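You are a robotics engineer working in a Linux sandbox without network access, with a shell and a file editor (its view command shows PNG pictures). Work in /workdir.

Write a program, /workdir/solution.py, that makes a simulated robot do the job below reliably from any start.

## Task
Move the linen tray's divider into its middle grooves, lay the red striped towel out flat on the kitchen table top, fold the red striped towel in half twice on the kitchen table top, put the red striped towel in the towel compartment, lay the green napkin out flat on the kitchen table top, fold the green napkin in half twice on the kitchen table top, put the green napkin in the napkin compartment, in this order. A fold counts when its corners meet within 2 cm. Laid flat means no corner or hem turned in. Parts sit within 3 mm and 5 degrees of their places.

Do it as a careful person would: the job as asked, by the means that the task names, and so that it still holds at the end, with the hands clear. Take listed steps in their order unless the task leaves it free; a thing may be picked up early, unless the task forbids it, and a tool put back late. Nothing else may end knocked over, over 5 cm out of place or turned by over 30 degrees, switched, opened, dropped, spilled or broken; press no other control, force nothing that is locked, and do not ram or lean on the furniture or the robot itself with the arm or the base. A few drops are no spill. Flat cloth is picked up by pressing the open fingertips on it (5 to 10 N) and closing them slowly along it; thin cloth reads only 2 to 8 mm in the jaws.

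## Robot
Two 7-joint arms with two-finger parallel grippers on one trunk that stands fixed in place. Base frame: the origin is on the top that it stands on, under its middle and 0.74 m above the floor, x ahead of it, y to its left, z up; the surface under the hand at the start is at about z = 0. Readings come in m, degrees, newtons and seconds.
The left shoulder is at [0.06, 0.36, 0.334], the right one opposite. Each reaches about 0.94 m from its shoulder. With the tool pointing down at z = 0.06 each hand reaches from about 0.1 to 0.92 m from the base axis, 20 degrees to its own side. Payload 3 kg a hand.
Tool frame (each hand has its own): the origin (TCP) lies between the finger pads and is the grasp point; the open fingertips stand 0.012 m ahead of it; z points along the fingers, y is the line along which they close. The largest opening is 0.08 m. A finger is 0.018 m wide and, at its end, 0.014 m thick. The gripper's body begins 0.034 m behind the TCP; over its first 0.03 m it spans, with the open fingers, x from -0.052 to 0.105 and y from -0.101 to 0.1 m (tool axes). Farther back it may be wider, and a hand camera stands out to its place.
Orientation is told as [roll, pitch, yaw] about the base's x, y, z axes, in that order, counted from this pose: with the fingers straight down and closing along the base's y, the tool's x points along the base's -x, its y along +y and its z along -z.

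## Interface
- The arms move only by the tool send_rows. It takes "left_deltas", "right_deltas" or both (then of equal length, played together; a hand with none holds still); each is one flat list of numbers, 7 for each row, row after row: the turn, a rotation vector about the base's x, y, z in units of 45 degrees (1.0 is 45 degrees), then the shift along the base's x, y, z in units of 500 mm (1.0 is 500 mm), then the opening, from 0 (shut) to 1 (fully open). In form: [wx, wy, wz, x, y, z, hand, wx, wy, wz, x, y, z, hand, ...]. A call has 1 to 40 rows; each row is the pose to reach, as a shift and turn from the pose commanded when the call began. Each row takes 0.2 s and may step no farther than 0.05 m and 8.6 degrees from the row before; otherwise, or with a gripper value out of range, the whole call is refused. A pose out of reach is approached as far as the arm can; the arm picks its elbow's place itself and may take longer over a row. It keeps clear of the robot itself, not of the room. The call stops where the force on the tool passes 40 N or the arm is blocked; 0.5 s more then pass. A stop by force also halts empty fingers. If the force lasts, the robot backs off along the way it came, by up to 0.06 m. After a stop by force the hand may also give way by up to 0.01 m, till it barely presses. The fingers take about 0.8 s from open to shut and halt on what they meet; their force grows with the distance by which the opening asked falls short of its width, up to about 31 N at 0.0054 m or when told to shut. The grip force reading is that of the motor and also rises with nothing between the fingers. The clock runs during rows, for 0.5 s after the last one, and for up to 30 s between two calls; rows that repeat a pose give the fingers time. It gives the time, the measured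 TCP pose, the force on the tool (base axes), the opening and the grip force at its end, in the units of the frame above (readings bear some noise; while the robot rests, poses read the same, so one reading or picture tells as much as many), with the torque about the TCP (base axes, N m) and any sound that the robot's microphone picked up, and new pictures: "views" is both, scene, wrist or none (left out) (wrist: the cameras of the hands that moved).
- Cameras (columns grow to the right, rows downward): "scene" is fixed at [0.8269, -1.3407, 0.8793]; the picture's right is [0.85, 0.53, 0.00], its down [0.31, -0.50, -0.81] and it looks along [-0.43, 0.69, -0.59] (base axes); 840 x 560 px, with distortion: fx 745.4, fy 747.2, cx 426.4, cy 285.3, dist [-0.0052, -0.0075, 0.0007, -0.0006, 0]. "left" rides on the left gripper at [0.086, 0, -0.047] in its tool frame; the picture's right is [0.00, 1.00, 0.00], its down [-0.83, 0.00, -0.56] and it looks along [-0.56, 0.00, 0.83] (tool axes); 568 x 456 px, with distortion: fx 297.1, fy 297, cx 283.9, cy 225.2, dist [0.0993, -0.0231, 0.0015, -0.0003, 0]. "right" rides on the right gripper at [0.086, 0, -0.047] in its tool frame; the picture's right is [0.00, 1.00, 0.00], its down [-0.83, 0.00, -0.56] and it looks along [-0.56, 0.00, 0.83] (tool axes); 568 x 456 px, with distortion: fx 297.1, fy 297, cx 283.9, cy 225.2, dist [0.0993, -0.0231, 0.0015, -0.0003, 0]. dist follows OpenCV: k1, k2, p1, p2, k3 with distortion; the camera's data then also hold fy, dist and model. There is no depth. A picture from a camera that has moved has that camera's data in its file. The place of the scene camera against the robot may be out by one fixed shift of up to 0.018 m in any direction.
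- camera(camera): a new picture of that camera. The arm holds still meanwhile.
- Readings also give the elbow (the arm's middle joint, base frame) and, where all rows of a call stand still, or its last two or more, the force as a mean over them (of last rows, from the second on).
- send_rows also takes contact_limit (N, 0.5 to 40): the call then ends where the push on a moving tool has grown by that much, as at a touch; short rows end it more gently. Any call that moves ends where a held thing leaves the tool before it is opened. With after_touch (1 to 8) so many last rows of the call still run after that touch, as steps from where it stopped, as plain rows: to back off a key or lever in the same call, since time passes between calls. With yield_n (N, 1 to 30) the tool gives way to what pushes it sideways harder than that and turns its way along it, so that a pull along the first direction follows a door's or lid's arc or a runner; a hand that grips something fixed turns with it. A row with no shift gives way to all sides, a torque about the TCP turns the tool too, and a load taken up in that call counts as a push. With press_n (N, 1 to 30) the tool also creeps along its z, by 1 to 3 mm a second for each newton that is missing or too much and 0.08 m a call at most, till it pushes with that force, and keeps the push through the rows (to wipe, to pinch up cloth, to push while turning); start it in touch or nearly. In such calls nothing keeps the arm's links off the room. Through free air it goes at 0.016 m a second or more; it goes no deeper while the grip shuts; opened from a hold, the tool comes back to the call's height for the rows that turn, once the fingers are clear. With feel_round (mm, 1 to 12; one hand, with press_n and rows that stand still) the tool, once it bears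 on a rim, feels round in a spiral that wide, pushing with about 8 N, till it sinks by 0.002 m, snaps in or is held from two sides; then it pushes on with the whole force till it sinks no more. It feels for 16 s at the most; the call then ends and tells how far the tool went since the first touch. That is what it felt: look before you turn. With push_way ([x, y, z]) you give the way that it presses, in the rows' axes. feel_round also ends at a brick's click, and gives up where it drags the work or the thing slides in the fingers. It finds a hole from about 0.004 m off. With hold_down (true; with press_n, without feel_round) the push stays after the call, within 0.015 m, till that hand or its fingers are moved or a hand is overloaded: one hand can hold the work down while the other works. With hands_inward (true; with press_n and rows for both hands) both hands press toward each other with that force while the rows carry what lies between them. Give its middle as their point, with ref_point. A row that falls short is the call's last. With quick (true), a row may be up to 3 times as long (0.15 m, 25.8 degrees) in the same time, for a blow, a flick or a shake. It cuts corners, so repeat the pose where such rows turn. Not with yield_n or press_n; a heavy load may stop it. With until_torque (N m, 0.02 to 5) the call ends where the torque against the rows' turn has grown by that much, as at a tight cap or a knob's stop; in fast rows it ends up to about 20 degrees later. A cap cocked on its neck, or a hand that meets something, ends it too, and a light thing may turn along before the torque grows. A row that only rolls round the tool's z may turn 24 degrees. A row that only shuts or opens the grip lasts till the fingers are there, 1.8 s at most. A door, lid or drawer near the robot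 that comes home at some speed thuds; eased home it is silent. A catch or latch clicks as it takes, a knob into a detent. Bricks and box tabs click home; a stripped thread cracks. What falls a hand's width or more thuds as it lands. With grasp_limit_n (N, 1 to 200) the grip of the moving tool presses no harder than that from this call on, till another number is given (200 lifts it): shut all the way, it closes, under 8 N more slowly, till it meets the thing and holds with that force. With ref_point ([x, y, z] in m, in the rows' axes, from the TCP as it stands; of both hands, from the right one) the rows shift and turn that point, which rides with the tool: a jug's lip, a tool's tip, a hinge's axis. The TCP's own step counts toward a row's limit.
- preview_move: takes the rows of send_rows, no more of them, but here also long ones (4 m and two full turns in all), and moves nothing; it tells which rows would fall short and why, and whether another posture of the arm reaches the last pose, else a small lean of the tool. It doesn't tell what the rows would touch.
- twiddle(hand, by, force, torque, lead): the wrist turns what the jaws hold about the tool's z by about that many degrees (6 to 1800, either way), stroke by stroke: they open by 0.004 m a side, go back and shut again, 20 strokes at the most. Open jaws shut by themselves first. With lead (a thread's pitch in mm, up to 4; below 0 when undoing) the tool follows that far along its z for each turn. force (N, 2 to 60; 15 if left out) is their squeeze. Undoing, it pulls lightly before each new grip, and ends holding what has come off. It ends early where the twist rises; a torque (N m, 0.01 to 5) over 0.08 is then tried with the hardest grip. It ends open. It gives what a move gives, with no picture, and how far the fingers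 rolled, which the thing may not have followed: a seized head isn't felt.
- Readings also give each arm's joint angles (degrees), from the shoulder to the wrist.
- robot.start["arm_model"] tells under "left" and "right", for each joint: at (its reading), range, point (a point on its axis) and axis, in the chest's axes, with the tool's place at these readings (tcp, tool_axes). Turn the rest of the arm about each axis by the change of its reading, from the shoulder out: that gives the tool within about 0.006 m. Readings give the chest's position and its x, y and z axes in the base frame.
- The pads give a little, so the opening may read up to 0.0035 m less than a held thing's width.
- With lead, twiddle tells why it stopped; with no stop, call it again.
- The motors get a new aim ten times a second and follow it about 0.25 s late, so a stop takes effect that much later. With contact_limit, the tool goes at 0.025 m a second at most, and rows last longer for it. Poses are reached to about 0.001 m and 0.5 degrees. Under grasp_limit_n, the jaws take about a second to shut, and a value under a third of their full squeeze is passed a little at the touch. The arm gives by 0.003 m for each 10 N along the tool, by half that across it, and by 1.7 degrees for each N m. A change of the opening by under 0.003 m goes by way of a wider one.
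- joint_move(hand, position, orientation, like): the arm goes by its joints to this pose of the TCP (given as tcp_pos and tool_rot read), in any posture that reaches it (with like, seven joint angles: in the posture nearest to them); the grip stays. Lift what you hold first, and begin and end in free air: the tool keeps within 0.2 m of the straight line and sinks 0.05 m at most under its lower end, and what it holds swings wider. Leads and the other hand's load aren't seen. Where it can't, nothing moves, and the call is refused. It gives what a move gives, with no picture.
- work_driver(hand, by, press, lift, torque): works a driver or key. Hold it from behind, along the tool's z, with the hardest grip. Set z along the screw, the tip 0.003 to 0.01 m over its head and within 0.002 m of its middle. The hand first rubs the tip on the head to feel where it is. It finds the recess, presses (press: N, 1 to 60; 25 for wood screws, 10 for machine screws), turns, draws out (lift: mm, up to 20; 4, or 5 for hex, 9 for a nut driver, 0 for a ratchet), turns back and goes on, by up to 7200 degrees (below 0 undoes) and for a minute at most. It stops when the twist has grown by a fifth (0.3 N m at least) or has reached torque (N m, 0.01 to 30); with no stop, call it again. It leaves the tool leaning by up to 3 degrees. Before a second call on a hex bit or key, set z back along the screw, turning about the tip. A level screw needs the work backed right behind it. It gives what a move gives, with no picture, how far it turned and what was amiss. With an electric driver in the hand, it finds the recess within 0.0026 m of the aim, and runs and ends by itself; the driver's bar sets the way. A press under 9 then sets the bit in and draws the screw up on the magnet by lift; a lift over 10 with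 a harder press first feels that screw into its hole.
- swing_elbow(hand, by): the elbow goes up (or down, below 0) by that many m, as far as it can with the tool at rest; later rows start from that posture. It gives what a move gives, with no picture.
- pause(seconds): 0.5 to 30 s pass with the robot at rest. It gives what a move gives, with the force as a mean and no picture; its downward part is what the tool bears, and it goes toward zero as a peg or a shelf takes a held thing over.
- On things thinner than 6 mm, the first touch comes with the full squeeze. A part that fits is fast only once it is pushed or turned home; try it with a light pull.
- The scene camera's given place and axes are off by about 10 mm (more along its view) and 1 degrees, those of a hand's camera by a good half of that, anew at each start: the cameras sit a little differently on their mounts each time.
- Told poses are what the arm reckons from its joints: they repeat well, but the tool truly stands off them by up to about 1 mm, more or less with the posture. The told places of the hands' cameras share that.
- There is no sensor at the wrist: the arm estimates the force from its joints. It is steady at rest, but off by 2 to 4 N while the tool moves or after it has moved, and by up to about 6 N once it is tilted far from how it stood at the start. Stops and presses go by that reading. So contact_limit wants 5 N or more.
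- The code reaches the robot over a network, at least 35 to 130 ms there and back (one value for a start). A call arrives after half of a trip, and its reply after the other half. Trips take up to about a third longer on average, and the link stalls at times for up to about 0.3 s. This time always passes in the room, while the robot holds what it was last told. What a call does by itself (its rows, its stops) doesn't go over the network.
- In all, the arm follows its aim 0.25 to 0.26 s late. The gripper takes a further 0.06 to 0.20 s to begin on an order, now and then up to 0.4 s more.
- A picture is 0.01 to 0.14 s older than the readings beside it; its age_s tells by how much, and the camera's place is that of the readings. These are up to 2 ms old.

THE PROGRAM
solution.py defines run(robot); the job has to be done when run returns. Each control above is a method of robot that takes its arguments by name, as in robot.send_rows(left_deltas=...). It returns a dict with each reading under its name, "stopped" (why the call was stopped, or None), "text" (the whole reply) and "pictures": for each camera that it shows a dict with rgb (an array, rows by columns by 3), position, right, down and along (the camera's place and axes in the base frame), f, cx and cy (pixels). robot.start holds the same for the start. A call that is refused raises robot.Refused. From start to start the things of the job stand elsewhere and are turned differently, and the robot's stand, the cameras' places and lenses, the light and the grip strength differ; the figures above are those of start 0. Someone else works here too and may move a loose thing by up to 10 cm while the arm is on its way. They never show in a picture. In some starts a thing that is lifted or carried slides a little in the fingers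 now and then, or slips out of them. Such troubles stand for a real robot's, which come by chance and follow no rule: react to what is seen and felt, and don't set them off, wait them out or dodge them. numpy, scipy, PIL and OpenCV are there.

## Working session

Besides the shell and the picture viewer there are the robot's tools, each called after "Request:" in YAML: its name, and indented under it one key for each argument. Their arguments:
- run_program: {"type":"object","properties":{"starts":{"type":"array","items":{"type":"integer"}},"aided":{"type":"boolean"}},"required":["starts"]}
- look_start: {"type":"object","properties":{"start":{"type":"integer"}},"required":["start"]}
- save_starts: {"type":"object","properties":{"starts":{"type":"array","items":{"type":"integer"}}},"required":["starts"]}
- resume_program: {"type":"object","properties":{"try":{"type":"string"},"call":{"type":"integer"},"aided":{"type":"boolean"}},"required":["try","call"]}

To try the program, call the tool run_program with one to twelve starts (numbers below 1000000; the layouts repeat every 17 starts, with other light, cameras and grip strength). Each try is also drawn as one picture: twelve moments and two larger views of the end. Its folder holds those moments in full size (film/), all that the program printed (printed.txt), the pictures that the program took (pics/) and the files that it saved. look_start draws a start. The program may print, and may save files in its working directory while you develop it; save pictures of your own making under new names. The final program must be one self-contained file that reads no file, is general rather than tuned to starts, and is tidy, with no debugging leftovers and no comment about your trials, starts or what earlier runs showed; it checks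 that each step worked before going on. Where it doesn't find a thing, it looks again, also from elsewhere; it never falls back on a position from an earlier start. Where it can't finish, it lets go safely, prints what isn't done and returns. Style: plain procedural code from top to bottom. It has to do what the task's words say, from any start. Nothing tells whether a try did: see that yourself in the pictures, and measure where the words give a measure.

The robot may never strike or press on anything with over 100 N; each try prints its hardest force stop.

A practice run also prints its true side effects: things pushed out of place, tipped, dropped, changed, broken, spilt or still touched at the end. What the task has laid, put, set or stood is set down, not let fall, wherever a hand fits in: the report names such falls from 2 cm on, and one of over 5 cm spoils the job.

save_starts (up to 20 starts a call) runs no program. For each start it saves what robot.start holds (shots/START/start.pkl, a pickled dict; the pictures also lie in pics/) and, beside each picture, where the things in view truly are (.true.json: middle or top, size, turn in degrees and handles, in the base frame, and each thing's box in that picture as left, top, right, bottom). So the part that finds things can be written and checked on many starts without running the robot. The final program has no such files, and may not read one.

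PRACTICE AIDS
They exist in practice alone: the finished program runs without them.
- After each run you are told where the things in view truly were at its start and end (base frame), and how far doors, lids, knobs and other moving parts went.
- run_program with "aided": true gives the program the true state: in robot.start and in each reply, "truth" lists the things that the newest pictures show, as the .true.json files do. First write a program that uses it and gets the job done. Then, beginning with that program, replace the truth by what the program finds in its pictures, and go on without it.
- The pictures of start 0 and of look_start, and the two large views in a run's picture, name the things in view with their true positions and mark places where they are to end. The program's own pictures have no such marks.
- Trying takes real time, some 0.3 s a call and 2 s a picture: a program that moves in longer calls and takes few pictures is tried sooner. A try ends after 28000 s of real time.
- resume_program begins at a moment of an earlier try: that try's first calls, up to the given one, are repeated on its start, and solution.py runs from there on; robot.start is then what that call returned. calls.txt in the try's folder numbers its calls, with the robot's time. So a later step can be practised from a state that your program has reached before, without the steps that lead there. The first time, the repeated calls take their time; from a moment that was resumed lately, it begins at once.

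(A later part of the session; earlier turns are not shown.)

```bash
cd /workdir; ls; wc -l src/*; cat src/a_motion.py
```

```text
__pycache__
build.sh
dev
pics
runs
shots
solution.py
src
start0
tmp
  265 src/a_motion.py
  281 src/b_vision.py
  133 src/c_room.py
  310 src/d_hands.py
  349 src/e_spread.py
  233 src/f_fold.py
   64 src/z_dev.py
 1635 total
"""Set the linen tray's divider, then lay out, fold twice and put away the towel and the napkin.

Lengths are in metres and angles in degrees, in the robot's base frame.
"""
import cv2
import numpy as np
from scipy.optimize import least_squares
from scipy.spatial.transform import Rotation

HANDS = ('left', 'right')
OTHER = {'left': 'right', 'right': 'left'}
SIDE = {'left': 1, 'right': -1}
SHOULDER = {'left': np.array([0.06, 0.36]), 'right': np.array([0.06, -0.36])}
SHOULDER_Z = 0.334
FINGERS_DOWN = np.diag([-1.0, 1.0, -1.0])
CAMERA_IN_TOOL = np.array([0.086, 0.0, -0.047])
CAMERA_SLANT = 34
BODY = np.array([(x, y, -0.034) for x in (-0.052, 0, 0.052) for y in np.linspace(-0.101, 0.101, 9)]
                + [(x, y, -0.034) for x in (0.08, 0.105) for y in (-0.035, 0, 0.035)])
WIDE = 0.08
UP = np.array([0.0, 0.0, 1.0])

S = {}  # the robot, its latest readings and what has been measured in the room


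class Trouble(Exception):
    """A step did not work."""


# ---------------------------------------------------------------- geometry

def unit(v):
    return np.asarray(v, float) / max(np.linalg.norm(v), 1e-9)


def gap(a, b):
    return float(np.linalg.norm(np.asarray(a, float) - b))


def heading(v):
    return float(np.degrees(np.arctan2(v[1], v[0])))


def toward(degrees):
    return np.array([np.cos(np.radians(degrees)), np.sin(np.radians(degrees))])


def across(v):
    return np.array([-v[1], v[0]])


def wrap(angle, period=360):
    return (angle + period / 2) % period - period / 2


def at(xy, z):
    return np.array([xy[0], xy[1], z], float)


def leaning(direction, degrees):
    """The lean that swings the fingers from straight down toward a direction."""
    return -across(toward(direction)) * np.radians(degrees)


def tool_axes(yaw, lean):
    turn = Rotation.from_rotvec([lean[0], lean[1], 0]) * Rotation.from_euler('z', yaw, degrees=True)
    return turn.as_matrix() @ FINGERS_DOWN


def bearing(hand, p):
    return heading(np.asarray(p[:2]) - SHOULDER[hand])


def radius(hand, p):
    return gap(p[:2], SHOULDER[hand])


def reaches(hand, p, lean):
    """Whether the wrist is neither too far from the shoulder nor too near."""
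    fingers = tool_axes(0, lean)[:, 2]
    wrist = p - 0.21 * fingers
    s = fingers[:2] @ toward(bearing(hand, wrist))
    out, up = radius(hand, wrist) - 0.088 * np.sqrt(1 - s * s), wrist[2] - 0.088 * s - SHOULDER_Z
    return np.hypot(out, up) <= 0.685 and out >= np.interp(p[2], [0.02, 0.15, 0.3], [0.198, 0.255, 0.28])


def headroom(p, yaw, lean):
    """How far the gripper's body stays over the table, the tray's rim and the divider."""
    body = p + BODY @ tool_axes(yaw, lean).T
    along = (body[:, :2] - S['tray']['middle']) @ S['tray']['along']
    under = np.where(over_tray(body, 0.006), np.where(np.abs(along) < 0.055, DIVIDER_TOP, TRAY_RIM), 0)
    return float(np.min(body[:, 2] - under))


def least_lean(hand, p, yaw):
    """The least lean with which the arm reaches a place and the gripper's body clears the tray."""
    leans = (leaning(bearing(hand, p), degrees) for degrees in sorted(range(-44, 86, 2), key=abs))
    lean = next((lean for lean in leans if reaches(hand, p, lean)), np.zeros(2))
    if p[2] > 0.08:
        return lean
    leans = (lean + leaning(-90 if p[1] > S['tray']['middle'][1] else 90, degrees) for degrees in range(0, 33, 2))
    return max(leans, key=lambda lean: min(headroom(p, yaw, lean), 0.005))


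def easy_yaw(hand, p, yaw, period=360):
    """The equivalent yaw nearest to the middle of the wrist's range."""
    middle = bearing(hand, p) - 45 * SIDE[hand]
    return middle + wrap(yaw - middle, period)


# ---------------------------------------------------------------- motion

def call(control, **arguments):
    try:
        reply = getattr(S['robot'], control)(**arguments)
    except S['robot'].Refused as refusal:
        raise Trouble(f'{control} was refused: {refusal}')
    S['now'].update({k: v for k, v in reply.items() if k != 'pictures'})
    dev_call(reply)
    return reply


def tcp(hand):
    return np.array(S['now'][hand + '_tcp_pos'], float)


def axes(hand):
    return Rotation.from_euler('xyz', S['now'][hand + '_tool_rot'], degrees=True).as_matrix() @ FINGERS_DOWN


def jaws(hand):
    return S['now'][hand + '_gripper_width']


def squeeze(hand):
    return S['now'][hand + '_grasp_force']


def holding(hand):
    return S['aim'][hand][2] == 0 and jaws(hand) > 0.0004


def read_aim(hand, near_yaw, opening):
    """Take the measured orientation as the commanded one."""
    lean = Rotation.align_vectors([axes(hand)[:, 2]], [-UP])[0]
    yaw = heading((lean.inv().as_matrix() @ axes(hand) @ FINGERS_DOWN)[:, 0])
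    S['aim'][hand] = (near_yaw + wrap(yaw - near_yaw), lean.as_rotvec()[:2], opening)


def way(p=None, yaw=None, opening=None, lean=None):
    """A waypoint. What is left out stays as it is; with a new place, the lean is that needed to reach it."""
    return p, yaw, lean, opening


def viewpoint(camera, yaw, slant):
    """The waypoint that puts a hand's camera at a place, looking so far up from straight down."""
    lean = leaning(yaw, slant - CAMERA_SLANT)
    return way(np.array(camera, float) - tool_axes(yaw, lean) @ CAMERA_IN_TOOL, yaw, WIDE, lean)


def here(hand, opening=None):
    yaw, lean, aimed = S['aim'][hand]
    return tcp(hand), yaw, lean, aimed if opening is None else opening


def between(a, b, share):
    return tuple(x + share * (y - x) for x, y in zip(a, b))


def turn_between(a, b):
    return np.degrees(Rotation.from_matrix(tool_axes(*a[1:3]) @ tool_axes(*b[1:3]).T).magnitude())


def plan(ways, step, ease):
    """Rows through the waypoints of one hand or both. With ease, they start and end gently over so many rows."""
    nodes = {}
    for hand, points in ways.items():
        nodes[hand] = [here(hand)]
        for p, yaw, lean, opening in points:
            if p is not None:
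                p = np.array(p, float)
                lean = least_lean(hand, p, nodes[hand][-1][1] if yaw is None else yaw) if lean is None else np.array(lean, float)
            nodes[hand].append(tuple(old if new is None else new for old, new in zip(nodes[hand][-1], (p, yaw, lean, opening))))
    legs = []
    for k in range(len(points)):
        rows = 1e-3
        for path in nodes.values():
            parts = [between(path[k], path[k + 1], share) for share in np.linspace(0, 1, 7)]
            turn = 6 * max(turn_between(a, b) for a, b in zip(parts, parts[1:]))
            rows = max(rows, gap(path[k][0], path[k + 1][0]) / step, turn / 8.0)
        legs.append(rows if ease else np.ceil(rows))
    ends = np.r_[0, np.cumsum(legs)]
    count = int(np.ceil(ends[-1] + ease))
    pace = np.minimum(np.minimum(np.arange(count), np.arange(count)[::-1]) + 0.5, max(ease, 0.5))
    places = np.interp(np.cumsum(pace) / pace.sum() * ends[-1], ends, np.arange(len(ends)))
    leg = np.minimum(places.astype(int), len(legs) - 1)
    return {hand: [between(path[k], path[k + 1], s - k) for k, s in zip(leg, places)] for hand, path in nodes.items()}


def deltas(hand, rows):
    flat = []
    for p, yaw, lean, opening in rows:
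        turn = Rotation.from_matrix(tool_axes(yaw, lean) @ axes(hand).T).as_rotvec(degrees=True)
        flat += [*(turn / 45), *((p - tcp(hand)) / 0.5), np.clip(opening / WIDE, 0, 1)]
    return [float(x) for x in flat]


def play(rows, **options):
    """Send rows; returns why they ended early, or None."""
    for first in range(0, len(next(iter(rows.values()))), 40):
        part = {hand: rows[hand][first:first + 40] for hand in rows}
        reply = call('send_rows', **{hand + '_deltas': deltas(hand, part[hand]) for hand in part}, **options)
        why = reply['stopped'] or ('out of reach' if 'out of reach' in reply['text'] else None)
        for hand in part:
            S['aim'][hand] = part[hand][-1][1:]
            if why:
                row = min(part[hand], key=lambda r: gap(r[0], tcp(hand)) + 0.1 * np.linalg.norm(tool_axes(*r[1:3]) - axes(hand)))
                read_aim(hand, row[1], row[3])
        if why:
            log('   !!', why[:110], [l for l in reply['text'].split('\n') if 'out of reach' in l], *[st(h) for h in rows])
            return why
    return None


def raise_elbow(hand, beyond):
    """Bring an elbow that has swung sideways by so many degrees back up, and a shoulder that has turned over back round."""
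    q = S['now'][hand + '_joint angles']
    try:
        if abs(q[2]) > 90 and S['aim'][hand][2] > 0 and tcp(hand)[2] > 0.2:
            call('joint_move', hand=hand, position=tcp(hand).tolist(), orientation=list(S['now'][hand + '_tool_rot']),
                 like=[float(angle) for angle in (wrap(q[0] + q[2]), -q[1], 0, q[3], 0, q[5], q[6])])
            log('UNFLIP', q, st(hand))
        elif abs(q[2]) >= beyond:
            call('swing_elbow', hand=hand, by=0.3)
            log('elbow', q, st(hand))
    except Trouble as trouble:
        log('ELBOW refused', trouble, q)


def move(step=0.045, ease=0, **ways):
    """Take one hand or both through their waypoints, given as left=[...] and right=[...]."""
    rows = plan(ways, step, ease)
    why = play(rows)
    if why and 'in row 1 ' in why and 'left the tool' not in why:  # a push that was left over from the last call
        rows = plan(ways, step, ease)
        why = play(rows)
    if why == 'out of reach':
        for hand in rows:
            raise_elbow(hand, 10)
        done = min(range(len(rows[hand])), key=lambda k: sum(gap(rows[h][k][0], tcp(h)) + 0.002 * turn_between(rows[h][k], here(h)) for h in rows))
        why = play(plan({h: rows[h][done:][::-3][::-1] for h in rows}, step, 0))
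    if why and ('left the tool' in why or any(gap(rows[h][-1][0], tcp(h)) > 0.012 for h in rows)):
        raise Trouble(why)


def go(hand, *points, **options):
    move(**{hand: points}, **options)


def grip(hands, opening):
    return play({hand: [here(hand, opening)] for hand in hands})


def rest(seconds):
    call('pause', seconds=seconds)
```

```bash
cd /workdir; cat src/b_vision.py src/c_room.py
```

```text
# ---------------------------------------------------------------- cameras

MM = 0.001


def remount(pic, fix):
    """The picture with its camera's place corrected by a turn and a shift in the camera's own axes."""
    return {**pic, 'axes': Rotation.from_rotvec(fix[:3]).as_matrix() @ pic['axes'],
            'position': pic['position'] + fix[3:] @ pic['axes']}


def picture(hand, tag=''):
    raw = call('camera', camera=hand)['pictures'][hand]
    pic = {'rgb': np.ascontiguousarray(raw['rgb']), 'hand': hand, 'opening': jaws(hand), 'tool': (tcp(hand), axes(hand)),
           'position': np.array(raw['position'], float),
           'axes': np.array([raw['right'], raw['down'], raw['along']], float),
           'lens': np.array([[raw['f'], 0, raw['cx']], [0, raw.get('fy', raw['f']), raw['cy']], [0, 0, 1]], float),
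           'dist': np.array(raw.get('dist', np.zeros(5)), float)}
    pic = remount(pic, S['mount'][hand])
    dev_save(pic, tag)
    return pic


def pixels(pic, points):
    q = (np.asarray(points, float) - pic['position']) @ pic['axes'].T
    depth = np.maximum(q[..., 2], 1e-3)
    x, y = q[..., 0] / depth, q[..., 1] / depth
    k1, k2, p1, p2, k3 = pic['dist']
    r2 = x * x + y * y
    swell = 1 + r2 * (k1 + r2 * (k2 + r2 * k3))
    u = pic['lens'][0, 0] * (x * swell + 2 * p1 * x * y + p2 * (r2 + 2 * x * x)) + pic['lens'][0, 2]
    v = pic['lens'][1, 1] * (y * swell + p1 * (r2 + 2 * y * y) + 2 * p2 * x * y) + pic['lens'][1, 2]
    return np.where((r2 < 2.2)[..., None], np.stack([u, v], -1), -99.0)


def on_table(pic, uv):
    flat = cv2.undistortPoints(np.asarray(uv, float).reshape(-1, 1, 2), pic['lens'], pic['dist']).reshape(-1, 2)
    rays = np.c_[flat, np.ones(len(flat))] @ pic['axes']
    return (pic['position'] - rays * (pic['position'][2] / rays[:, 2:]))[:, :2]


def clear_of_fingers(pic):
    """The pixels that the hand's own fingers do not cover."""
    clear = np.ones(pic['rgb'].shape[:2], np.uint8)
    clear[:2] = clear[-2:] = clear[:, :2] = clear[:, -2:] = 0
    origin, turn = pic['tool']
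    for side in (-1, 1):
        finger = np.array([(x, side * (pic['opening'] / 2 + y), z) for x in (-0.01, 0.01)
                           for y, z in ((-0.002, 0.0125), (0.014, 0.0125), (-0.001, -0.016), (0.012, -0.033), (0.023, -0.02), (0.027, -0.027))])
        uv = pixels(pic, origin + finger @ turn.T)
        cv2.fillConvexPoly(clear, cv2.convexHull(uv[uv[:, 1] > 0].astype(np.int32)), 0)
    return clear


def redraw(pic, points):
    """The colours that the picture shows at a grid of points, and which of them it shows."""
    uv = pixels(pic, points).astype(np.float32)
    rgb = cv2.remap(pic['rgb'], uv, None, cv2.INTER_LINEAR).astype(np.float32)
    return rgb, cv2.remap(clear_of_fingers(pic), uv, None, cv2.INTER_NEAREST) > 0


def grid(box, z):
    """Points a millimetre apart in a level box (x from, x to, y from, y to): rows along x, columns along y."""
    x, y = np.meshgrid(np.arange(box[0], box[1], MM), np.arange(box[2], box[3], MM), indexing='ij')
    return np.stack([x, y, np.full_like(x, z)], -1)


def blur(image, sigma):
    return cv2.GaussianBlur(image.astype(np.float32), (0, 0), sigma)


def morph(mask, operation, size):
    disc = cv2.getStructuringElement(cv2.MORPH_ELLIPSE, (2 * size + 1, 2 * size + 1))
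    return cv2.morphologyEx(mask.astype(np.uint8), operation, disc) > 0


def colours(rgb, sigma=0.9):
    """Hue in degrees, saturation and brightness."""
    rgb = blur(rgb, sigma)
    r, g, b = rgb[..., 0], rgb[..., 1], rgb[..., 2]
    bright = np.maximum(np.maximum(r, g), b)
    hue = np.degrees(np.arctan2(np.sqrt(3) * (g - b), 2 * r - g - b))
    return hue, (bright - np.minimum(np.minimum(r, g), b)) / (bright + 1), bright


def wooden(pic, rgb):
    hue, saturation, bright = colours(rgb, 1.5)
    wood_hue, wood_saturation = S['wood'][pic['hand']]
    return (np.abs(hue - wood_hue + 1) < 5.5) & (saturation > wood_saturation - 0.17) & (bright > 25)


def learn_wood(pic, box):
    rgb, seen = redraw(pic, grid(box, 0))
    hue, saturation, _ = colours(rgb, 1.5)
    S['wood'][pic['hand']] = float(np.median(hue[seen])), float(np.median(saturation[seen]))


def grain(pic, box):
    rgb, seen = redraw(pic, grid(box, 0))
    light = np.log(rgb[..., 0] + rgb[..., 1] + 8)
    bare = morph(morph(wooden(pic, rgb), cv2.MORPH_CLOSE, 2) & seen, cv2.MORPH_ERODE, 5)
    return np.clip(blur(light, 1) - blur(light, 4), -0.06, 0.06), bare


def grain_matches(one, two, box, reach):
    """Where patches of the table's grain lie in two views, and how firmly each is fixed in each direction."""
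    (first, bare_first), (second, bare_second) = one, two
    half, rim = 24, 24 + reach
    matches = []
    for i in range(rim, first.shape[0] - rim, 20):
        for j in range(rim, first.shape[1] - rim, 20):
            patch = np.s_[i - half:i + half + 1, j - half:j + half + 1]
            if not (bare_first[patch].all() and bare_second[patch].all()):
                continue
            fit = cv2.matchTemplate(second[i - rim:i + rim + 1, j - rim:j + rim + 1], first[patch], cv2.TM_CCOEFF_NORMED)
            a, b = np.unravel_index(np.argmax(fit), fit.shape)
            if fit[a, b] < 0.6 or not (0 < a < 2 * reach and 0 < b < 2 * reach):
                continue
            n = fit[a - 1:a + 2, b - 1:b + 2]
            skew = (n[0, 0] + n[2, 2] - n[0, 2] - n[2, 0]) / 4
            peak = -np.array([[n[0, 1] + n[2, 1] - 2 * n[1, 1], skew], [skew, n[1, 0] + n[1, 2] - 2 * n[1, 1]]])
            firmness, directions = np.linalg.eigh(peak)
            if firmness[0] > 1e-3:
                shift = np.clip(np.linalg.solve(peak, [(n[2, 1] - n[0, 1]) / 2, (n[1, 2] - n[1, 0]) / 2]), -1, 1)
                p = np.array([box[0] + i * MM, box[2] + j * MM])
                matches.append((at(p, 0), at(p + (shift + [a - reach, b - reach]) * MM, 0),
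                                (directions * np.sqrt(firmness / firmness[1])).T))
    return matches


def mount_error(pics, box):
    """The correction of a hand camera's place that makes its views of the table's grain agree."""
    fix = np.zeros(6)
    for reach in (20, 5):
        fixed = [remount(pic, fix) for pic in pics]
        grains = [grain(pic, box) for pic in fixed]
        pairs = []
        for a in range(len(pics)):
            for b in range(a):
                matches = grain_matches(grains[a], grains[b], box, reach)
                if matches:
                    p, q, weight = map(np.array, zip(*matches))
                    pairs.append((pics[a], pixels(fixed[a], p), pics[b], pixels(fixed[b], q), weight))
        for scale in (4.0, 1.0, 0.4):
            fix = least_squares(disagreement, fix, args=(pairs,), loss='cauchy', f_scale=scale, x_scale=0.005).x
    log('mount', np.degrees(fix[:3]), fix[3:], [len(p[1]) for p in pairs], np.median(np.abs(disagreement(fix, pairs))))
    return fix


def disagreement(fix, pairs):
    gaps = [np.einsum('nij,nj->ni', weight, on_table(remount(one, fix), u) - on_table(remount(two, fix), v)).ravel()
            for one, u, two, v, weight in pairs]
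    return np.concatenate(gaps + [0.04 * fix]) / MM


# ---------------------------------------------------------------- seeing cloth

def dyed(pic, cloth, hue, saturation, bright):
    """Where the cloth's own colour shows."""
    wood_hue = S['wood'][pic['hand']][0]
    vivid = saturation * bright > 5
    if cloth == 'towel':
        return vivid & (hue < wood_hue - 12) & (hue > -35) & (saturation > 0.2)
    return vivid & (hue > wood_hue + 24) & (hue < 165) & (saturation > 0.12)


def over_table(p, margin=0.0):
    table = S['table']
    return (p[..., 0] < table['front'] - margin) & (p[..., 1] < table['left'] - margin) & (p[..., 1] > table['right'] + margin)


def see_cloth(pic, cloth, box, z=0.002):
    """The outline of the cloth as it lies in the box, or None."""
    points = grid(box, z)
    rgb, seen = redraw(pic, points)
    hue, saturation, bright = colours(rgb)
    colour = morph(seen & over_table(points, -0.08) & dyed(pic, cloth, hue, saturation, bright), cv2.MORPH_OPEN, 1)
    mask = colour
    if cloth == 'towel':
        stripes = seen & over_table(points, 0.003) & ~over_tray(points, 0.004) & morph(colour, cv2.MORPH_DILATE, 15)
        stripes &= (saturation < S['wood'][pic['hand']][1] - 0.2) & (bright > 45)
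        mask = colour | morph(stripes, cv2.MORPH_OPEN, 1)
    mask = morph(mask, cv2.MORPH_CLOSE, 4)
    contours = cv2.findContours(mask.astype(np.uint8), cv2.RETR_EXTERNAL, cv2.CHAIN_APPROX_NONE)[0]
    contour = max(contours, key=cv2.contourArea, default=None)
    if contour is None or cv2.contourArea(contour) < 400:
        return None
    mask = cv2.drawContours(np.zeros(mask.shape, np.uint8), [contour], -1, 1, -1) > 0
    cells = contour[:, 0, ::-1]
    unseen = morph(np.pad(~seen, 1, constant_values=True), cv2.MORPH_DILATE, 5)[1:-1, 1:-1]
    shape = {'box': box, 'mask': mask, 'colour': colour, 'area': mask.sum() * MM * MM, 'middle': points[mask].mean(0)[:2],
             'cut': unseen[cells[:, 0], cells[:, 1]].any(), 'unseen': unseen, 'outline': evenly(cells * MM + [box[0], box[2]])}
    shape['corners'] = corners_of(shape)
    return shape


def evenly(loop):
    """A closed line, counterclockwise, with its points a millimetre apart."""
    if np.sum(loop[:, 0] * np.roll(loop[:, 1], -1) - loop[:, 1] * np.roll(loop[:, 0], -1)) < 0:
        loop = loop[::-1]
    loop = (np.roll(loop, 1, 0) + loop + np.roll(loop, -1, 0)) / 3
    loop = np.r_[loop, loop[:1]]
    run = np.r_[0, np.cumsum(np.linalg.norm(np.diff(loop, axis=0), axis=1))]
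    marks = np.arange(0, run[-1], MM)
    return np.c_[np.interp(marks, run, loop[:, 0]), np.interp(marks, run, loop[:, 1])]


def lookup(shape, layer, p):
    cell = np.round((np.asarray(p) - [shape['box'][0], shape['box'][2]]) / MM).astype(int)
    return layer[np.clip(cell[..., 0], 0, layer.shape[0] - 1), np.clip(cell[..., 1], 0, layer.shape[1] - 1)]


def line_through(points):
    """A point of the best line, its direction from the first point to the last, and the points' scatter about it."""
    middle = points.mean(0)
    direction = np.linalg.svd(points - middle, full_matrices=False)[2][0]
    direction *= np.sign(direction @ (points[-1] - points[0])) or 1
    return middle, direction, float(np.std((points - middle) @ across(direction)))


def crossing(p, d, q, e):
    sine = across(e) @ d
    return p + d * (across(e) @ (q - p)) / sine if abs(sine) > 0.05 else (p + q) / 2


def corners_of(shape):
    """The outline's jutting corners: place, the directions of both edges, angle, and how far from clean each is."""
    line = shape['outline']
    count = len(line)
    back, ahead = np.roll(line, 22, 0) - line, np.roll(line, -22, 0) - line
    angle = np.degrees(np.arctan2(back[:, 1], back[:, 0]) - np.arctan2(ahead[:, 1], ahead[:, 0])) % 360
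    corners = []
    for k in np.flatnonzero(angle < 135):
        if np.argmin(angle[np.arange(k - 15, k + 16) % count]) != 15 or lookup(shape, shape['unseen'], line[k]):
            continue
        p, d, rough_back = line_through(line[(k - np.arange(7, 40)) % count])
        q, e, rough_ahead = line_through(line[(k + np.arange(7, 40)) % count])
        point = crossing(p, d, q, e)
        blunt = np.linalg.norm(line - point, axis=1).min()
        opening = (heading(d) - heading(e)) % 360
        corners.append({'at': point if blunt < 0.008 else line[k], 'index': k, 'back': d, 'ahead': e, 'angle': opening,
                        'flaw': abs(opening - 90) / 25 + blunt / 0.012 + (rough_back + rough_ahead) / 0.004})
    return corners


def rectangle_of(shape):
    """The four corners of the outline's rectangle (near right, far right, far left, near left) and how well it fits."""
    line = shape['outline']
    quad = cv2.boxPoints(cv2.minAreaRect((line / MM).astype(np.float32))).astype(float) * MM
    quad = quad[np.argsort([wrap(heading(p - quad.mean(0))) for p in quad])]
    sides = []
    for a, b in zip(quad, np.roll(quad, -1, 0)):
        along, inward = (line - a) @ unit(b - a), (line - a) @ across(unit(b - a))
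        near = line[(inward < 0.03) & (along > 0.15 * gap(a, b)) & (along < 0.85 * gap(a, b))]
        sides.append(line_through(near)[:2] if len(near) > 10 else (a, unit(b - a)))
    quad = np.array([crossing(*sides[k - 1], *sides[k]) for k in range(4)])
    missing = [np.linalg.norm(line - p, axis=1).min() for p in quad]
    inside = [cv2.pointPolygonTest((quad / MM).astype(np.float32), tuple(p / MM), True) * MM for p in line[::4]]
    return {'quad': quad, 'missing': np.array(missing), 'stray': float(np.abs(inside).max()),
            'depth': (gap(quad[0], quad[1]) + gap(quad[2], quad[3])) / 2,
            'length': (gap(quad[1], quad[2]) + gap(quad[3], quad[0])) / 2}


def stripe_directions(shape):
    """The direction in which the towel's stripes run at each place of its outline's box."""
    inner = morph(shape['mask'], cv2.MORPH_ERODE, 6)
    dx, dy = np.gradient(blur(shape['colour'], 2.0))
    return np.degrees(np.arctan2(blur(2 * dx * dy * inner, 12), blur((dx * dx - dy * dy) * inner, 12))) / 2 + 90


def hanging_end(pic, cloth, top):
    """The height of the lowest point of a cloth that hangs from top, or None."""
    sideways = at(across(unit(top[:2] - pic['position'][:2])), 0)
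    z, offset = np.meshgrid(np.arange(top[2] - 0.08, 0, -MM), np.arange(-0.17, 0.17, MM), indexing='ij')
    rgb, seen = redraw(pic, at(top, 0) + offset[..., None] * sideways + z[..., None] * UP)
    mask = morph(seen & dyed(pic, cloth, *colours(rgb, 1.2)), cv2.MORPH_OPEN, 1)
    count, labels = cv2.connectedComponents(morph(mask, cv2.MORPH_DILATE, 10 if cloth == 'towel' else 4).astype(np.uint8))
    sizes = np.bincount(labels[mask], minlength=count)
    return float(z[mask & (labels == np.argmax(sizes))].min()) if sizes.max() > 1200 else None


# ---------------------------------------------------------------- seeing the table and the tray

TRAY_LENGTH, TRAY_WIDTH, TRAY_WALL, TRAY_RIM, TRAY_FLOOR = 0.424, 0.276, 0.011, 0.055, 0.006
DIVIDER_TOP = 0.084


def table_edge(pic, box, axis):
    """Where an edge of the table crosses a box: its x (axis 0) or its y (axis 1)."""
    rgb, seen = redraw(pic, grid(box, 0))
    hue, saturation, _ = colours(rgb)
    pale = np.ma.median(np.ma.array(hue / 10 - saturation / 0.2, mask=~seen), axis=1 - axis)
    wood = np.ma.array(wooden(pic, rgb), mask=~seen).mean(axis=1 - axis)
    inner, outer = (np.s_[:-6], np.s_[6:]) if box[2 * axis] > 0 else (np.s_[6:], np.s_[:-6])
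    step = (np.ma.minimum(pale[outer] - pale[inner], 3) * wood[inner] * (1 - wood[outer])).filled(0)
    if step.max() < 0.1:
        raise Trouble('an edge of the table was not found')
    return box[2 * axis] + (np.argmax(step) + 3) * MM


def in_tray(tray, along, sideways, z):
    """Points given in the tray's own axes."""
    along, sideways, z = np.broadcast_arrays(along, sideways, z)
    xy = tray['middle'] + along[..., None] * tray['along'] + sideways[..., None] * across(tray['along'])
    return np.concatenate([xy, z[..., None]], -1)


def over_tray(p, margin=0.0):
    d = np.asarray(p)[..., :2] - S['tray']['middle']
    along = S['tray']['along']
    return (np.abs(d @ along) < TRAY_LENGTH / 2 + margin) & (np.abs(d @ across(along)) < TRAY_WIDTH / 2 + margin)


def lightness(pic, points):
    rgb, seen = redraw(pic, points)
    return np.log(rgb[..., 1] + 6), seen


def rim_fit(pic, middle, angle, reach, cell):
    """The best place near middle for the tray's rim, a light band on all four sides, at one angle, and how well it fits."""
    tray = {'middle': middle, 'along': toward(angle)}
    m, n, r, w = [int(round(size / cell)) for size in (TRAY_LENGTH / 2, TRAY_WIDTH / 2, reach, TRAY_WALL)]
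    i, j = np.ogrid[-m - r - 4:m + r + 5, -n - r - 4:n + r + 5]
    light, seen = lightness(pic, in_tray(tray, i * cell, j * cell, TRAY_RIM))
    di, dj = [np.clip(d * MM / cell, -0.03, 0.03) * morph(seen, cv2.MORPH_ERODE, 3) for d in np.gradient(blur(light, 1))]
    di, dj = cv2.blur(di.astype(np.float32), (2 * n + 1, 1)), cv2.blur(dj.astype(np.float32), (1, 2 * m + 1))
    i, j = np.ogrid[m + 4:m + 2 * r + 5, n + 4:n + 2 * r + 5]
    sides = [di[i - m, j] - di[i - m + w, j], di[i + m - w, j] - di[i + m, j],
             dj[i, j - n] - dj[i, j - n + w], dj[i, j + n - w] - dj[i, j + n]]
    fit = blur(np.prod(np.maximum(sides, 0.001), axis=0) ** 0.25, 0.7) / 0.06
    a, b = np.unravel_index(np.argmax(fit), fit.shape)
    return float(fit[a, b]), angle, in_tray(tray, (a - r) * cell, (b - r) * cell, 0.0)[:2]


def see_tray(pic):
    """The tray's middle and its long direction, or None."""
    fit, angle, middle = max((rim_fit(pic, pic['position'][:2], a, 0.16, 2 * MM) for a in range(-44, 45, 2)), key=lambda f: f[0])
    fit, angle, middle = max((rim_fit(pic, middle, angle + a, 0.006, MM) for a in np.arange(-2, 2.1, 0.25)), key=lambda f: f[0])
    log('tray', fit, angle, middle)
    return {'middle': middle, 'along': toward(angle)} if fit > 0.35 else None


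def trough(values, offsets, width):
    """The offset of the trough that runs through a grid of values (a row for each offset), and its depth."""
    profile = np.median(values, axis=1)
    cells = int(width / (offsets[1] - offsets[0]))
    smooth = np.convolve(profile, np.ones(cells) / cells, 'same')
    contrast = np.minimum(np.roll(smooth, cells), np.roll(smooth, -cells)) - smooth
    k = 2 * cells + np.argmax(contrast[2 * cells:-2 * cells])
    near = np.s_[k - cells:k + cells + 1]
    weight = np.clip((smooth[k] + contrast[k] - profile[near]) / max(contrast[k], 1e-3) - 0.3, 1e-6, 0.4)
    return float(weight @ offsets[near] / weight.sum()), float(contrast[k])


def see_grooves(pic, tray):
    """The tray's place, refined on its pair of middle grooves; None if they do not show."""
    offsets = np.arange(-0.03, 0.03, 0.00025)
    ends = []
    for side in (-1, 1):
        wall = side * (TRAY_WIDTH / 2 - 0.009)
        light, _ = lightness(pic, in_tray(tray, offsets[:, None], wall, np.linspace(0.025, 0.05, 12)))
        offset, contrast = trough(light, offsets, 0.007)
        log('groove', offset, contrast)
        if contrast < 0.12:
            return None
        ends.append(in_tray(tray, offset, wall, 0.0)[:2])
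    return {'middle': (ends[0] + ends[1]) / 2, 'along': -across(unit(ends[1] - ends[0]))}


def see_divider(pic, tray):
    """Roughly how far along the tray the divider stands: where it is much redder than the tray."""
    offsets = np.arange(-TRAY_LENGTH / 2, TRAY_LENGTH / 2, MM)
    rgb, _ = redraw(pic, in_tray(tray, offsets[:, None], np.linspace(-0.1, 0.1, 40), DIVIDER_TOP - 0.004))
    hue = np.median(colours(rgb)[0], axis=1)
    brown = np.flatnonzero(hue < 0.6 * hue.min() + 0.4 * np.median(hue))
    log('divider', offsets[brown[[0, -1]]], np.median(hue) - hue.min())
    if np.median(hue) - hue.min() < 5:
        return None
    eye = (pic['position'][:2] - tray['middle']) @ tray['along']
    ends = offsets[brown[[0, -1]]] + [0.003, -0.003]
    return float(ends[np.argmax(np.abs(ends - eye))])


def see_divider_edge(pic, tray, rough):
    """From straight above: how far along the tray the divider's top edge is, or None."""
    offsets = np.arange(rough - 0.025, rough + 0.025, 0.00025)
    rgb, _ = redraw(pic, in_tray(tray, offsets[:, None], np.linspace(-0.04, 0.04, 40), DIVIDER_TOP))
    offset, contrast = trough(colours(rgb)[0], offsets, 0.006)
    log('divider edge', offset, contrast)
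    return offset if contrast > 3 else None


def word_match(ink, word):
    """How much a patch of ink, with its line running along the rows, looks like a word."""
    page = cv2.putText(np.zeros((90, 400), np.uint8), word, (10, 70), cv2.FONT_HERSHEY_SIMPLEX, 2, 255, 7)
    x, y, w, h = cv2.boundingRect(page)
    page = blur(cv2.resize(page[y:y + h, x:x + w], ink.shape[::-1], interpolation=cv2.INTER_AREA), 1.5)
    return max(np.corrcoef(blur(ink, 1.5).ravel(), view.ravel())[0, 1] for view in (page, page[::-1, ::-1]))


def read_labels(pic, tray):
    """For each cloth, the half of the tray that bears its label: 1 for the far one, -1 for the near one."""
    votes = 0
    for half in (-1, 1):
        along, sideways = np.meshgrid(half * 0.055 + np.arange(-0.04, 0.04, MM), np.arange(-0.11, 0.11, MM), indexing='ij')
        light = blur(lightness(pic, in_tray(tray, along, sideways, TRAY_FLOOR))[0], 0.7)
        ink = cv2.morphologyEx(light, cv2.MORPH_BLACKHAT, np.ones((9, 9), np.uint8))
        x, y, w, h = cv2.boundingRect(morph(ink > 0.4 * np.percentile(ink, 98), cv2.MORPH_OPEN, 1).astype(np.uint8))
        ink = np.minimum(ink[y:y + h, x:x + w], 0.6 * np.percentile(ink, 98))
        votes += half * (word_match(ink, 'TOWELS') - word_match(ink, 'NAPKINS'))
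        log('label', half, w, h, word_match(ink, 'TOWELS'), word_match(ink, 'NAPKINS'))
    return {'towel': 1 if votes > 0 else -1, 'napkin': -1 if votes > 0 else 1}
```

```bash
cd /workdir; cat src/d_hands.py
```

```text
# ---------------------------------------------------------------- looking about

PARKED = {'left': way((0.46, 0.64, 0.30), -60, WIDE), 'right': way((0.48, -0.48, 0.30), 0, WIDE)}
BESIDE_BENCH = way((0.45, -0.15, 0.28), 90, WIDE)  # where the right hand waits between steps


def away_from_shoulder(hand, least):
    return SHOULDER[hand] + max(least, radius(hand, tcp(hand))) * toward(bearing(hand, tcp(hand)))


def rise(hands, z):
    if any(tcp(hand)[2] < z - 0.01 for hand in hands):
        move(**{hand: [way(at(away_from_shoulder(hand, 0.36), max(z, tcp(hand)[2])))] for hand in hands})


def station(**places):
    """Send the named hands to their waypoints and park the other, keeping over whatever is on the table."""
    ways = {hand: [places.get(hand, PARKED[hand])] for hand in HANDS}
    ways = {hand: w for hand, w in ways.items() if gap(w[0][0], tcp(hand)) > 0.003 or abs(w[0][1] - S['aim'][hand][0]) > 1}
    if ways:
        rise(ways, 0.16)
        move(**ways)
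    for hand in ways:
        raise_elbow(hand, 35)


def view_of(hand, spot, height=0.40):
    r, direction = radius(hand, spot), bearing(hand, spot)
    out = np.clip(r + 0.06, 0.38, 0.58)
    return viewpoint(at(SHOULDER[hand] + out * toward(direction), height), direction, max(0, heading([height, r + 0.06 - out])))


def box_round(p, half):
    return p[0] - half, p[0] + half, p[1] - half, p[1] + half


def bench():
    """The middle of the free table top that both hands reach."""
    return np.array([S['table']['front'] - 0.17, S['table']['left'] - 0.22])


def look_at(cloth, spot, tag):
    if gap(spot, bench()) < 0.13:
        hand, spot = 'left', bench()
        station(left=viewpoint(at(bench() + [0.085, -0.015], 0.46), 0, 0), right=BESIDE_BENCH)
    else:
        hand = 'left' if spot[1] > -0.25 else 'right'
        station(**{hand: view_of(hand, spot, 0.44 if hand == 'left' else 0.38)})
    return see_cloth(picture(hand, tag), cloth, box_round(spot, 0.33))


def find(cloth, tag='find'):
    """The cloth's outline as seen from above, wherever it lies on the table."""
    places = [(0.36, -0.68), bench(), (0.1, -0.7), (0.36, -0.35), S['tray']['middle'], (0.22, 0.1)]
    for spot in S['last seen'][cloth] + places:
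        for _ in range(3):
            shape = look_at(cloth, spot, tag)
            if shape is None or shape['area'] < 0.004:
                break
            if not shape['cut'] or gap(shape['middle'], spot) < 0.03:
                S['last seen'][cloth] = [shape['middle']]
                return shape
            spot = shape['middle']
    raise Trouble(f'the {cloth} is nowhere to be seen')


def survey():
    """Calibrate the hand cameras on the table's grain and measure the table."""
    views = {'left': [((0.42, 0.33, 0.40), -45, 0), ((0.42, 0.20, 0.26), 45, 20), ((0.45, 0.42, 0.22), -135, 30)],
             'right': [((0.40, -0.50, 0.42), -30, 0), ((0.42, -0.52, 0.28), 60, 25), ((0.45, -0.35, 0.25), -90, 30)]}
    boxes = {'left': (0.15, 0.62, 0.03, 0.55), 'right': (0.12, 0.62, -0.85, -0.22)}
    pics = {hand: [] for hand in HANDS}
    for k in range(3):
        station(**{hand: viewpoint(*views[hand][k]) for hand in HANDS})
        for hand in HANDS:
            pics[hand].append(picture(hand, 'cal'))
    for hand in HANDS:
        learn_wood(pics[hand][0], boxes[hand])
        S['mount'][hand] = mount_error(pics[hand], boxes[hand])
    over_bench = remount(pics['left'][0], S['mount']['left'])
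    station(left=tray_view((0.35, -0.1)), right=view_of('right', (0.33, -0.68)))
    S['table'] = {'front': table_edge(over_bench, (0.45, 0.8, 0.15, 0.4), 0),
                  'left': table_edge(over_bench, (0.25, 0.5, 0.4, 0.75), 1),
                  'right': table_edge(picture('right', 'edge'), (0.1, 0.55, -1.05, -0.7), 1)}
    log('table', S['table'], S['wood'])


# ---------------------------------------------------------------- the divider

DIVIDER_GRIP = 0.06  # the height at which the fingers take the standing divider
GROOVE_SEARCH = [(0, 0, 0), (0, 0, -0.5), (0, 0, 0.5), (-1.2, 0, 0), (1.2, 0, 0), (0, -1.5, 0), (0, 1.5, 0), (0, 0, -1), (0, 0, 1),
                 (-2.2, 0, 0), (2.2, 0, 0), (0, -3, 0), (0, 3, 0), (0, -5, 0), (0, 5, 0), (0, 0, 0)]  # mm along, mm across, degrees


def tray_view(spot):
    return viewpoint((spot[0], spot[1] + 0.03, 0.40), -90, 3)


def find_tray():
    """Measure the tray's place; returns the picture that shows it."""
    spots = [S['tray']['middle']] if 'tray' in S else []
    for spot in spots + [(0.35, -0.1), (0.35, 0.08), (0.3, -0.17)]:
        station(left=tray_view(spot))
        pic = picture('left', 'tray')
        tray = see_tray(pic)
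        if tray:
            S['tray'] = tray
            return pic
    raise Trouble('the tray is nowhere to be seen')


def lower_divider(xy, lowest, step, limit):
    """Lower the held divider; returns whether it got down without meeting anything."""
    why = play(plan({'left': [way(at(xy, lowest), lean=(0, 0))]}, step, 0), contact_limit=limit)
    log('lowered', lowest, st('left'))
    if not holding('left'):
        raise Trouble('the divider slipped out')
    return not why or tcp('left')[2] < lowest + 0.002


def level_divider(seated):
    """Press the divider, tilted in the fingers, level on the table; returns the hand's height with the divider home."""
    spot, high = bench() - [0.05, 0.08], seated + TRAY_RIM + 0.035
    go('left', *[way(at(p, z), lean=(0, 0)) for p, z in ((tcp('left'), high), (spot, high), (spot, seated + 0.025))], step=0.03)
    lower_divider(spot, seated - 0.025, 0.004, 16)
    seated = tcp('left')[2] + TRAY_FLOOR
    go('left', way(at(spot, seated + TRAY_RIM + 0.015), lean=(0, 0)), step=0.03)
    return seated


def seat_divider(tray, aim, yaw):
    """Lift the gripped divider over the rim and lower it into the grooves at aim, trying round about if it catches."""
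    seated = tcp('left')[2]
    for along, sideways, turn in GROOVE_SEARCH:
        xy = aim + MM * (along * tray['along'] + sideways * across(tray['along']))
        on_rim = seated + TRAY_RIM - TRAY_FLOOR
        go('left', way(at(tcp('left'), max(tcp('left')[2], on_rim + 0.012)), lean=(0, 0)), step=0.02)
        go('left', way(at(xy, on_rim + 0.012), yaw + turn, lean=(0, 0)), way(at(xy, on_rim + 0.006), lean=(0, 0)), step=0.02)
        if lower_divider(xy, on_rim - 0.008, 0.002, 6) and lower_divider(xy, seated - 0.001, 0.03, 14):
            log('SEAT', along, sideways, turn, 'yes')
            return
        log('SEAT', along, sideways, turn, 'no')
        seated = level_divider(seated)
    raise Trouble('the divider would not go into its grooves')


def move_divider(tray, rough):
    yaw = heading(tray['along']) - 90
    go('left', way(in_tray(tray, rough, 0.0, 0.15), yaw, 0.04, (0, 0)))
    exact = see_divider_edge(picture('left', 'div'), tray, rough)
    if exact is None or abs(exact - rough) > 0.006:
        raise Trouble('the divider is not where it was seen')
    go('left', way(in_tray(tray, exact, 0.0, DIVIDER_GRIP), lean=(0, 0)), step=0.03, ease=2)
    grip(['left'], 0)
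    log('div grip', st('left'), S['now']['left_tool_rot'], yaw)
    if jaws('left') < 0.003:
        raise Trouble('the fingers missed the divider')
    seat_divider(tray, tcp('left')[:2] - exact * tray['along'], yaw)


def set_divider():
    """Move the divider into the middle grooves and see that it stands there."""
    for attempt in range(6):
        pic = find_tray()
        rough = see_divider(pic, S['tray'])
        if rough is None:
            continue
        if attempt and abs(rough) < 0.008:
            S['half'] = read_labels(pic, S['tray'])
            return
        tray = see_grooves(pic, S['tray']) or S['tray']
        try:
            move_divider(tray, see_divider(pic, tray) or rough)
        except Trouble as trouble:
            log('TROUBLE', trouble)
            if holding('left'):
                lower_divider(tcp('left'), DIVIDER_GRIP - 0.01, 0.03, 6)
                raise
        finally:
            grip(['left'], 0.04)
    raise Trouble('the divider is not in its middle grooves')


# ---------------------------------------------------------------- taking hold of cloth

PINCH_Z = 0.014
PINCH = 0.05  # the opening from which a single layer is pinched up


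def can_press(hand, p, yaw, lean):
    """Whether the hand has the reach and the room to press at a place, with its wrist bent enough to feel the push."""
    inward = np.degrees(np.asarray(lean) @ unit(leaning(bearing(hand, p), -1)))
    bend = inward + 110 * (radius(hand, p) + 0.21 * np.sin(np.radians(inward)) - 0.355)
    return (abs(yaw - bearing(hand, p) + 45 * SIDE[hand]) < 160 and bend > 0 and reaches(hand, p, lean)
            and headroom(p, yaw, lean) > 0.004)


def level_lean(hand, p, yaw):
    """A lean that keeps both fingertips level and lets the hand press at a place; None if there is none."""
    leans = (leaning(yaw, degrees) for degrees in sorted(range(-39, 22, 3), key=abs))
    return next((lean for lean in leans if can_press(hand, p, yaw, lean)), None)


def pinch_at(hand, edge, inward, yaw=None):
    """The waypoint for pinching a cloth at a point of its edge, closing across it; None if out of reach."""
    p = at(edge + inward * (PINCH / 2 - 0.003), PINCH_Z)
    if not over_table(at(edge, 0), 0.002) or over_tray(p, 0.045):
        return None
    easiest = easy_yaw(hand, p, heading(inward) + 90, 180)
    for yaw in [easiest, easy_yaw(hand, p, easiest + 180)] if yaw is None else [easy_yaw(hand, p, yaw)]:
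        lean = level_lean(hand, p, yaw)
        if lean is not None:
            return way(p, yaw, PINCH, lean)
    return None


def above(spot, height):
    return way(spot[0] + height * UP, spot[1], spot[3], spot[2])


def still_there(hand, cloth, shape, p):
    """Whether the cloth under the hand still lies as it was seen."""
    pic = picture(hand, 'hover')
    points = grid(box_round(p, 0.07), 0.002)[::2, ::2]
    rgb, seen = redraw(pic, points)
    before, now = lookup(shape, shape['mask'], points[..., :2]), dyed(pic, cloth, *colours(rgb))
    gone, come = morph(before, cv2.MORPH_ERODE, 5) & seen, ~morph(before, cv2.MORPH_DILATE, 10) & seen
    log('still there', now[gone].mean() if gone.any() else None, now[come].mean() if come.any() else None)
    return (not gone.any() or now[gone].mean() > 0.4) and (not come.any() or now[come].mean() < 0.3)


def approach(cloth, shape, spots):
    """Bring the open hands just over their spots, making sure on the way that the cloth has not been moved."""
    rise(spots, 0.1)
    move(**{hand: [way(at(spot[0], max(0.12, tcp(hand)[2] - 0.12)), spot[1], spot[3]), above(spot, 0.086)] for hand, spot in spots.items()})
    if not all(still_there(hand, cloth, shape, spot[0]) for hand, spot in spots.items()):
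        raise Trouble(f'the {cloth} has been moved')
    move(step=0.03, **{hand: [above(spot, 0.022)] for hand, spot in spots.items()})


def squeeze_fully(hand):
    """Shut the jaws afresh if they do not hold with their full force."""
    for _ in range(2):
        if holding(hand) and squeeze(hand) < 15:
            play({hand: [here(hand, jaws(hand) + 0.003), here(hand, 0), here(hand, 0)]})
            log('RESHUT', st(hand))


def touch_down(spots):
    """Lower the fingertips until they barely touch the cloth."""
    ways = {}
    for hand, spot in spots.items():
        upward = np.abs(tool_axes(*spot[1:3])[2])
        ways[hand] = [above(spot, 0.009 * upward[0] + (spot[3] / 2 + 0.007) * upward[1] + 0.0005)]
    play(plan(ways, 0.006, 2))


def press_shut(spots, force=8, rows=6, slide=0.0, tilt=0.0):
    """Press the open fingertips on the cloth and close them along it, shifting by slide and leaning by tilt meanwhile."""
    touch_down(spots)
    for _ in range(3):
        closing = {}
        for hand, spot in spots.items():
            p, yaw, lean, _ = here(hand)
            left = min(jaws(hand) / spot[3], 1)
            shares = left * np.array([0, 0, *np.linspace(0, 1, rows + 1), 1])
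            closing[hand] = [(p + share * slide, yaw, lean + share * tilt, (left - share) * spot[3]) for share in shares]
        if not play(closing, press_n=force):
            break
    grip(spots, 0)
    for hand in spots:
        squeeze_fully(hand)
        log('PINCH', 'ok' if holding(hand) else 'MISS', st(hand))


def pinch(cloth, shape, **spots):
    """Pinch the cloth up at a spot for each named hand. The hands stay down."""
    approach(cloth, shape, spots)
    press_shut(spots)
    return all(holding(hand) for hand in spots)


def lift_off(hands, height):
    """Raise the hands, keeping their lean where the reach allows it."""
    ups = {hand: (tcp(hand) + height * UP, S['aim'][hand][1]) for hand in hands}
    move(step=0.02, **{hand: [way(p, lean=lean if reaches(hand, p, lean) else None)] for hand, (p, lean) in ups.items()})


def let_go(hands, opening=PINCH):
    play({hand: [here(hand, opening)] * 2 for hand in hands})
    lift_off(hands, 0.05)


def pull_taut(least, most):
    """Draw the left hand away from the right until the cloth between them is taut; returns a span just short of that."""
    direction = unit(tcp('left') - tcp('right'))
    go('left', way(tcp('right') + least * direction, lean=S['aim']['left'][1]), step=0.02)
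    before = np.array(S['now']['right_contact_force'])
    log('taut from', least, st('left'), st('right'))
    for limit in (6, 7, 8):
        why = play(plan({'left': [way(tcp('right') + most * direction, lean=S['aim']['left'][1])]}, 0.02, 0), contact_limit=limit)
        pull = (np.array(S['now']['right_contact_force']) - before) @ direction
        log('TAUT', gap(tcp('left'), tcp('right')), pull, st('left'), st('right'))
        if not why or pull > 1.5:
            break
    if not (holding('left') and holding('right')):
        raise Trouble('the cloth slipped out')
    return gap(tcp('left'), tcp('right')) - 0.006
```

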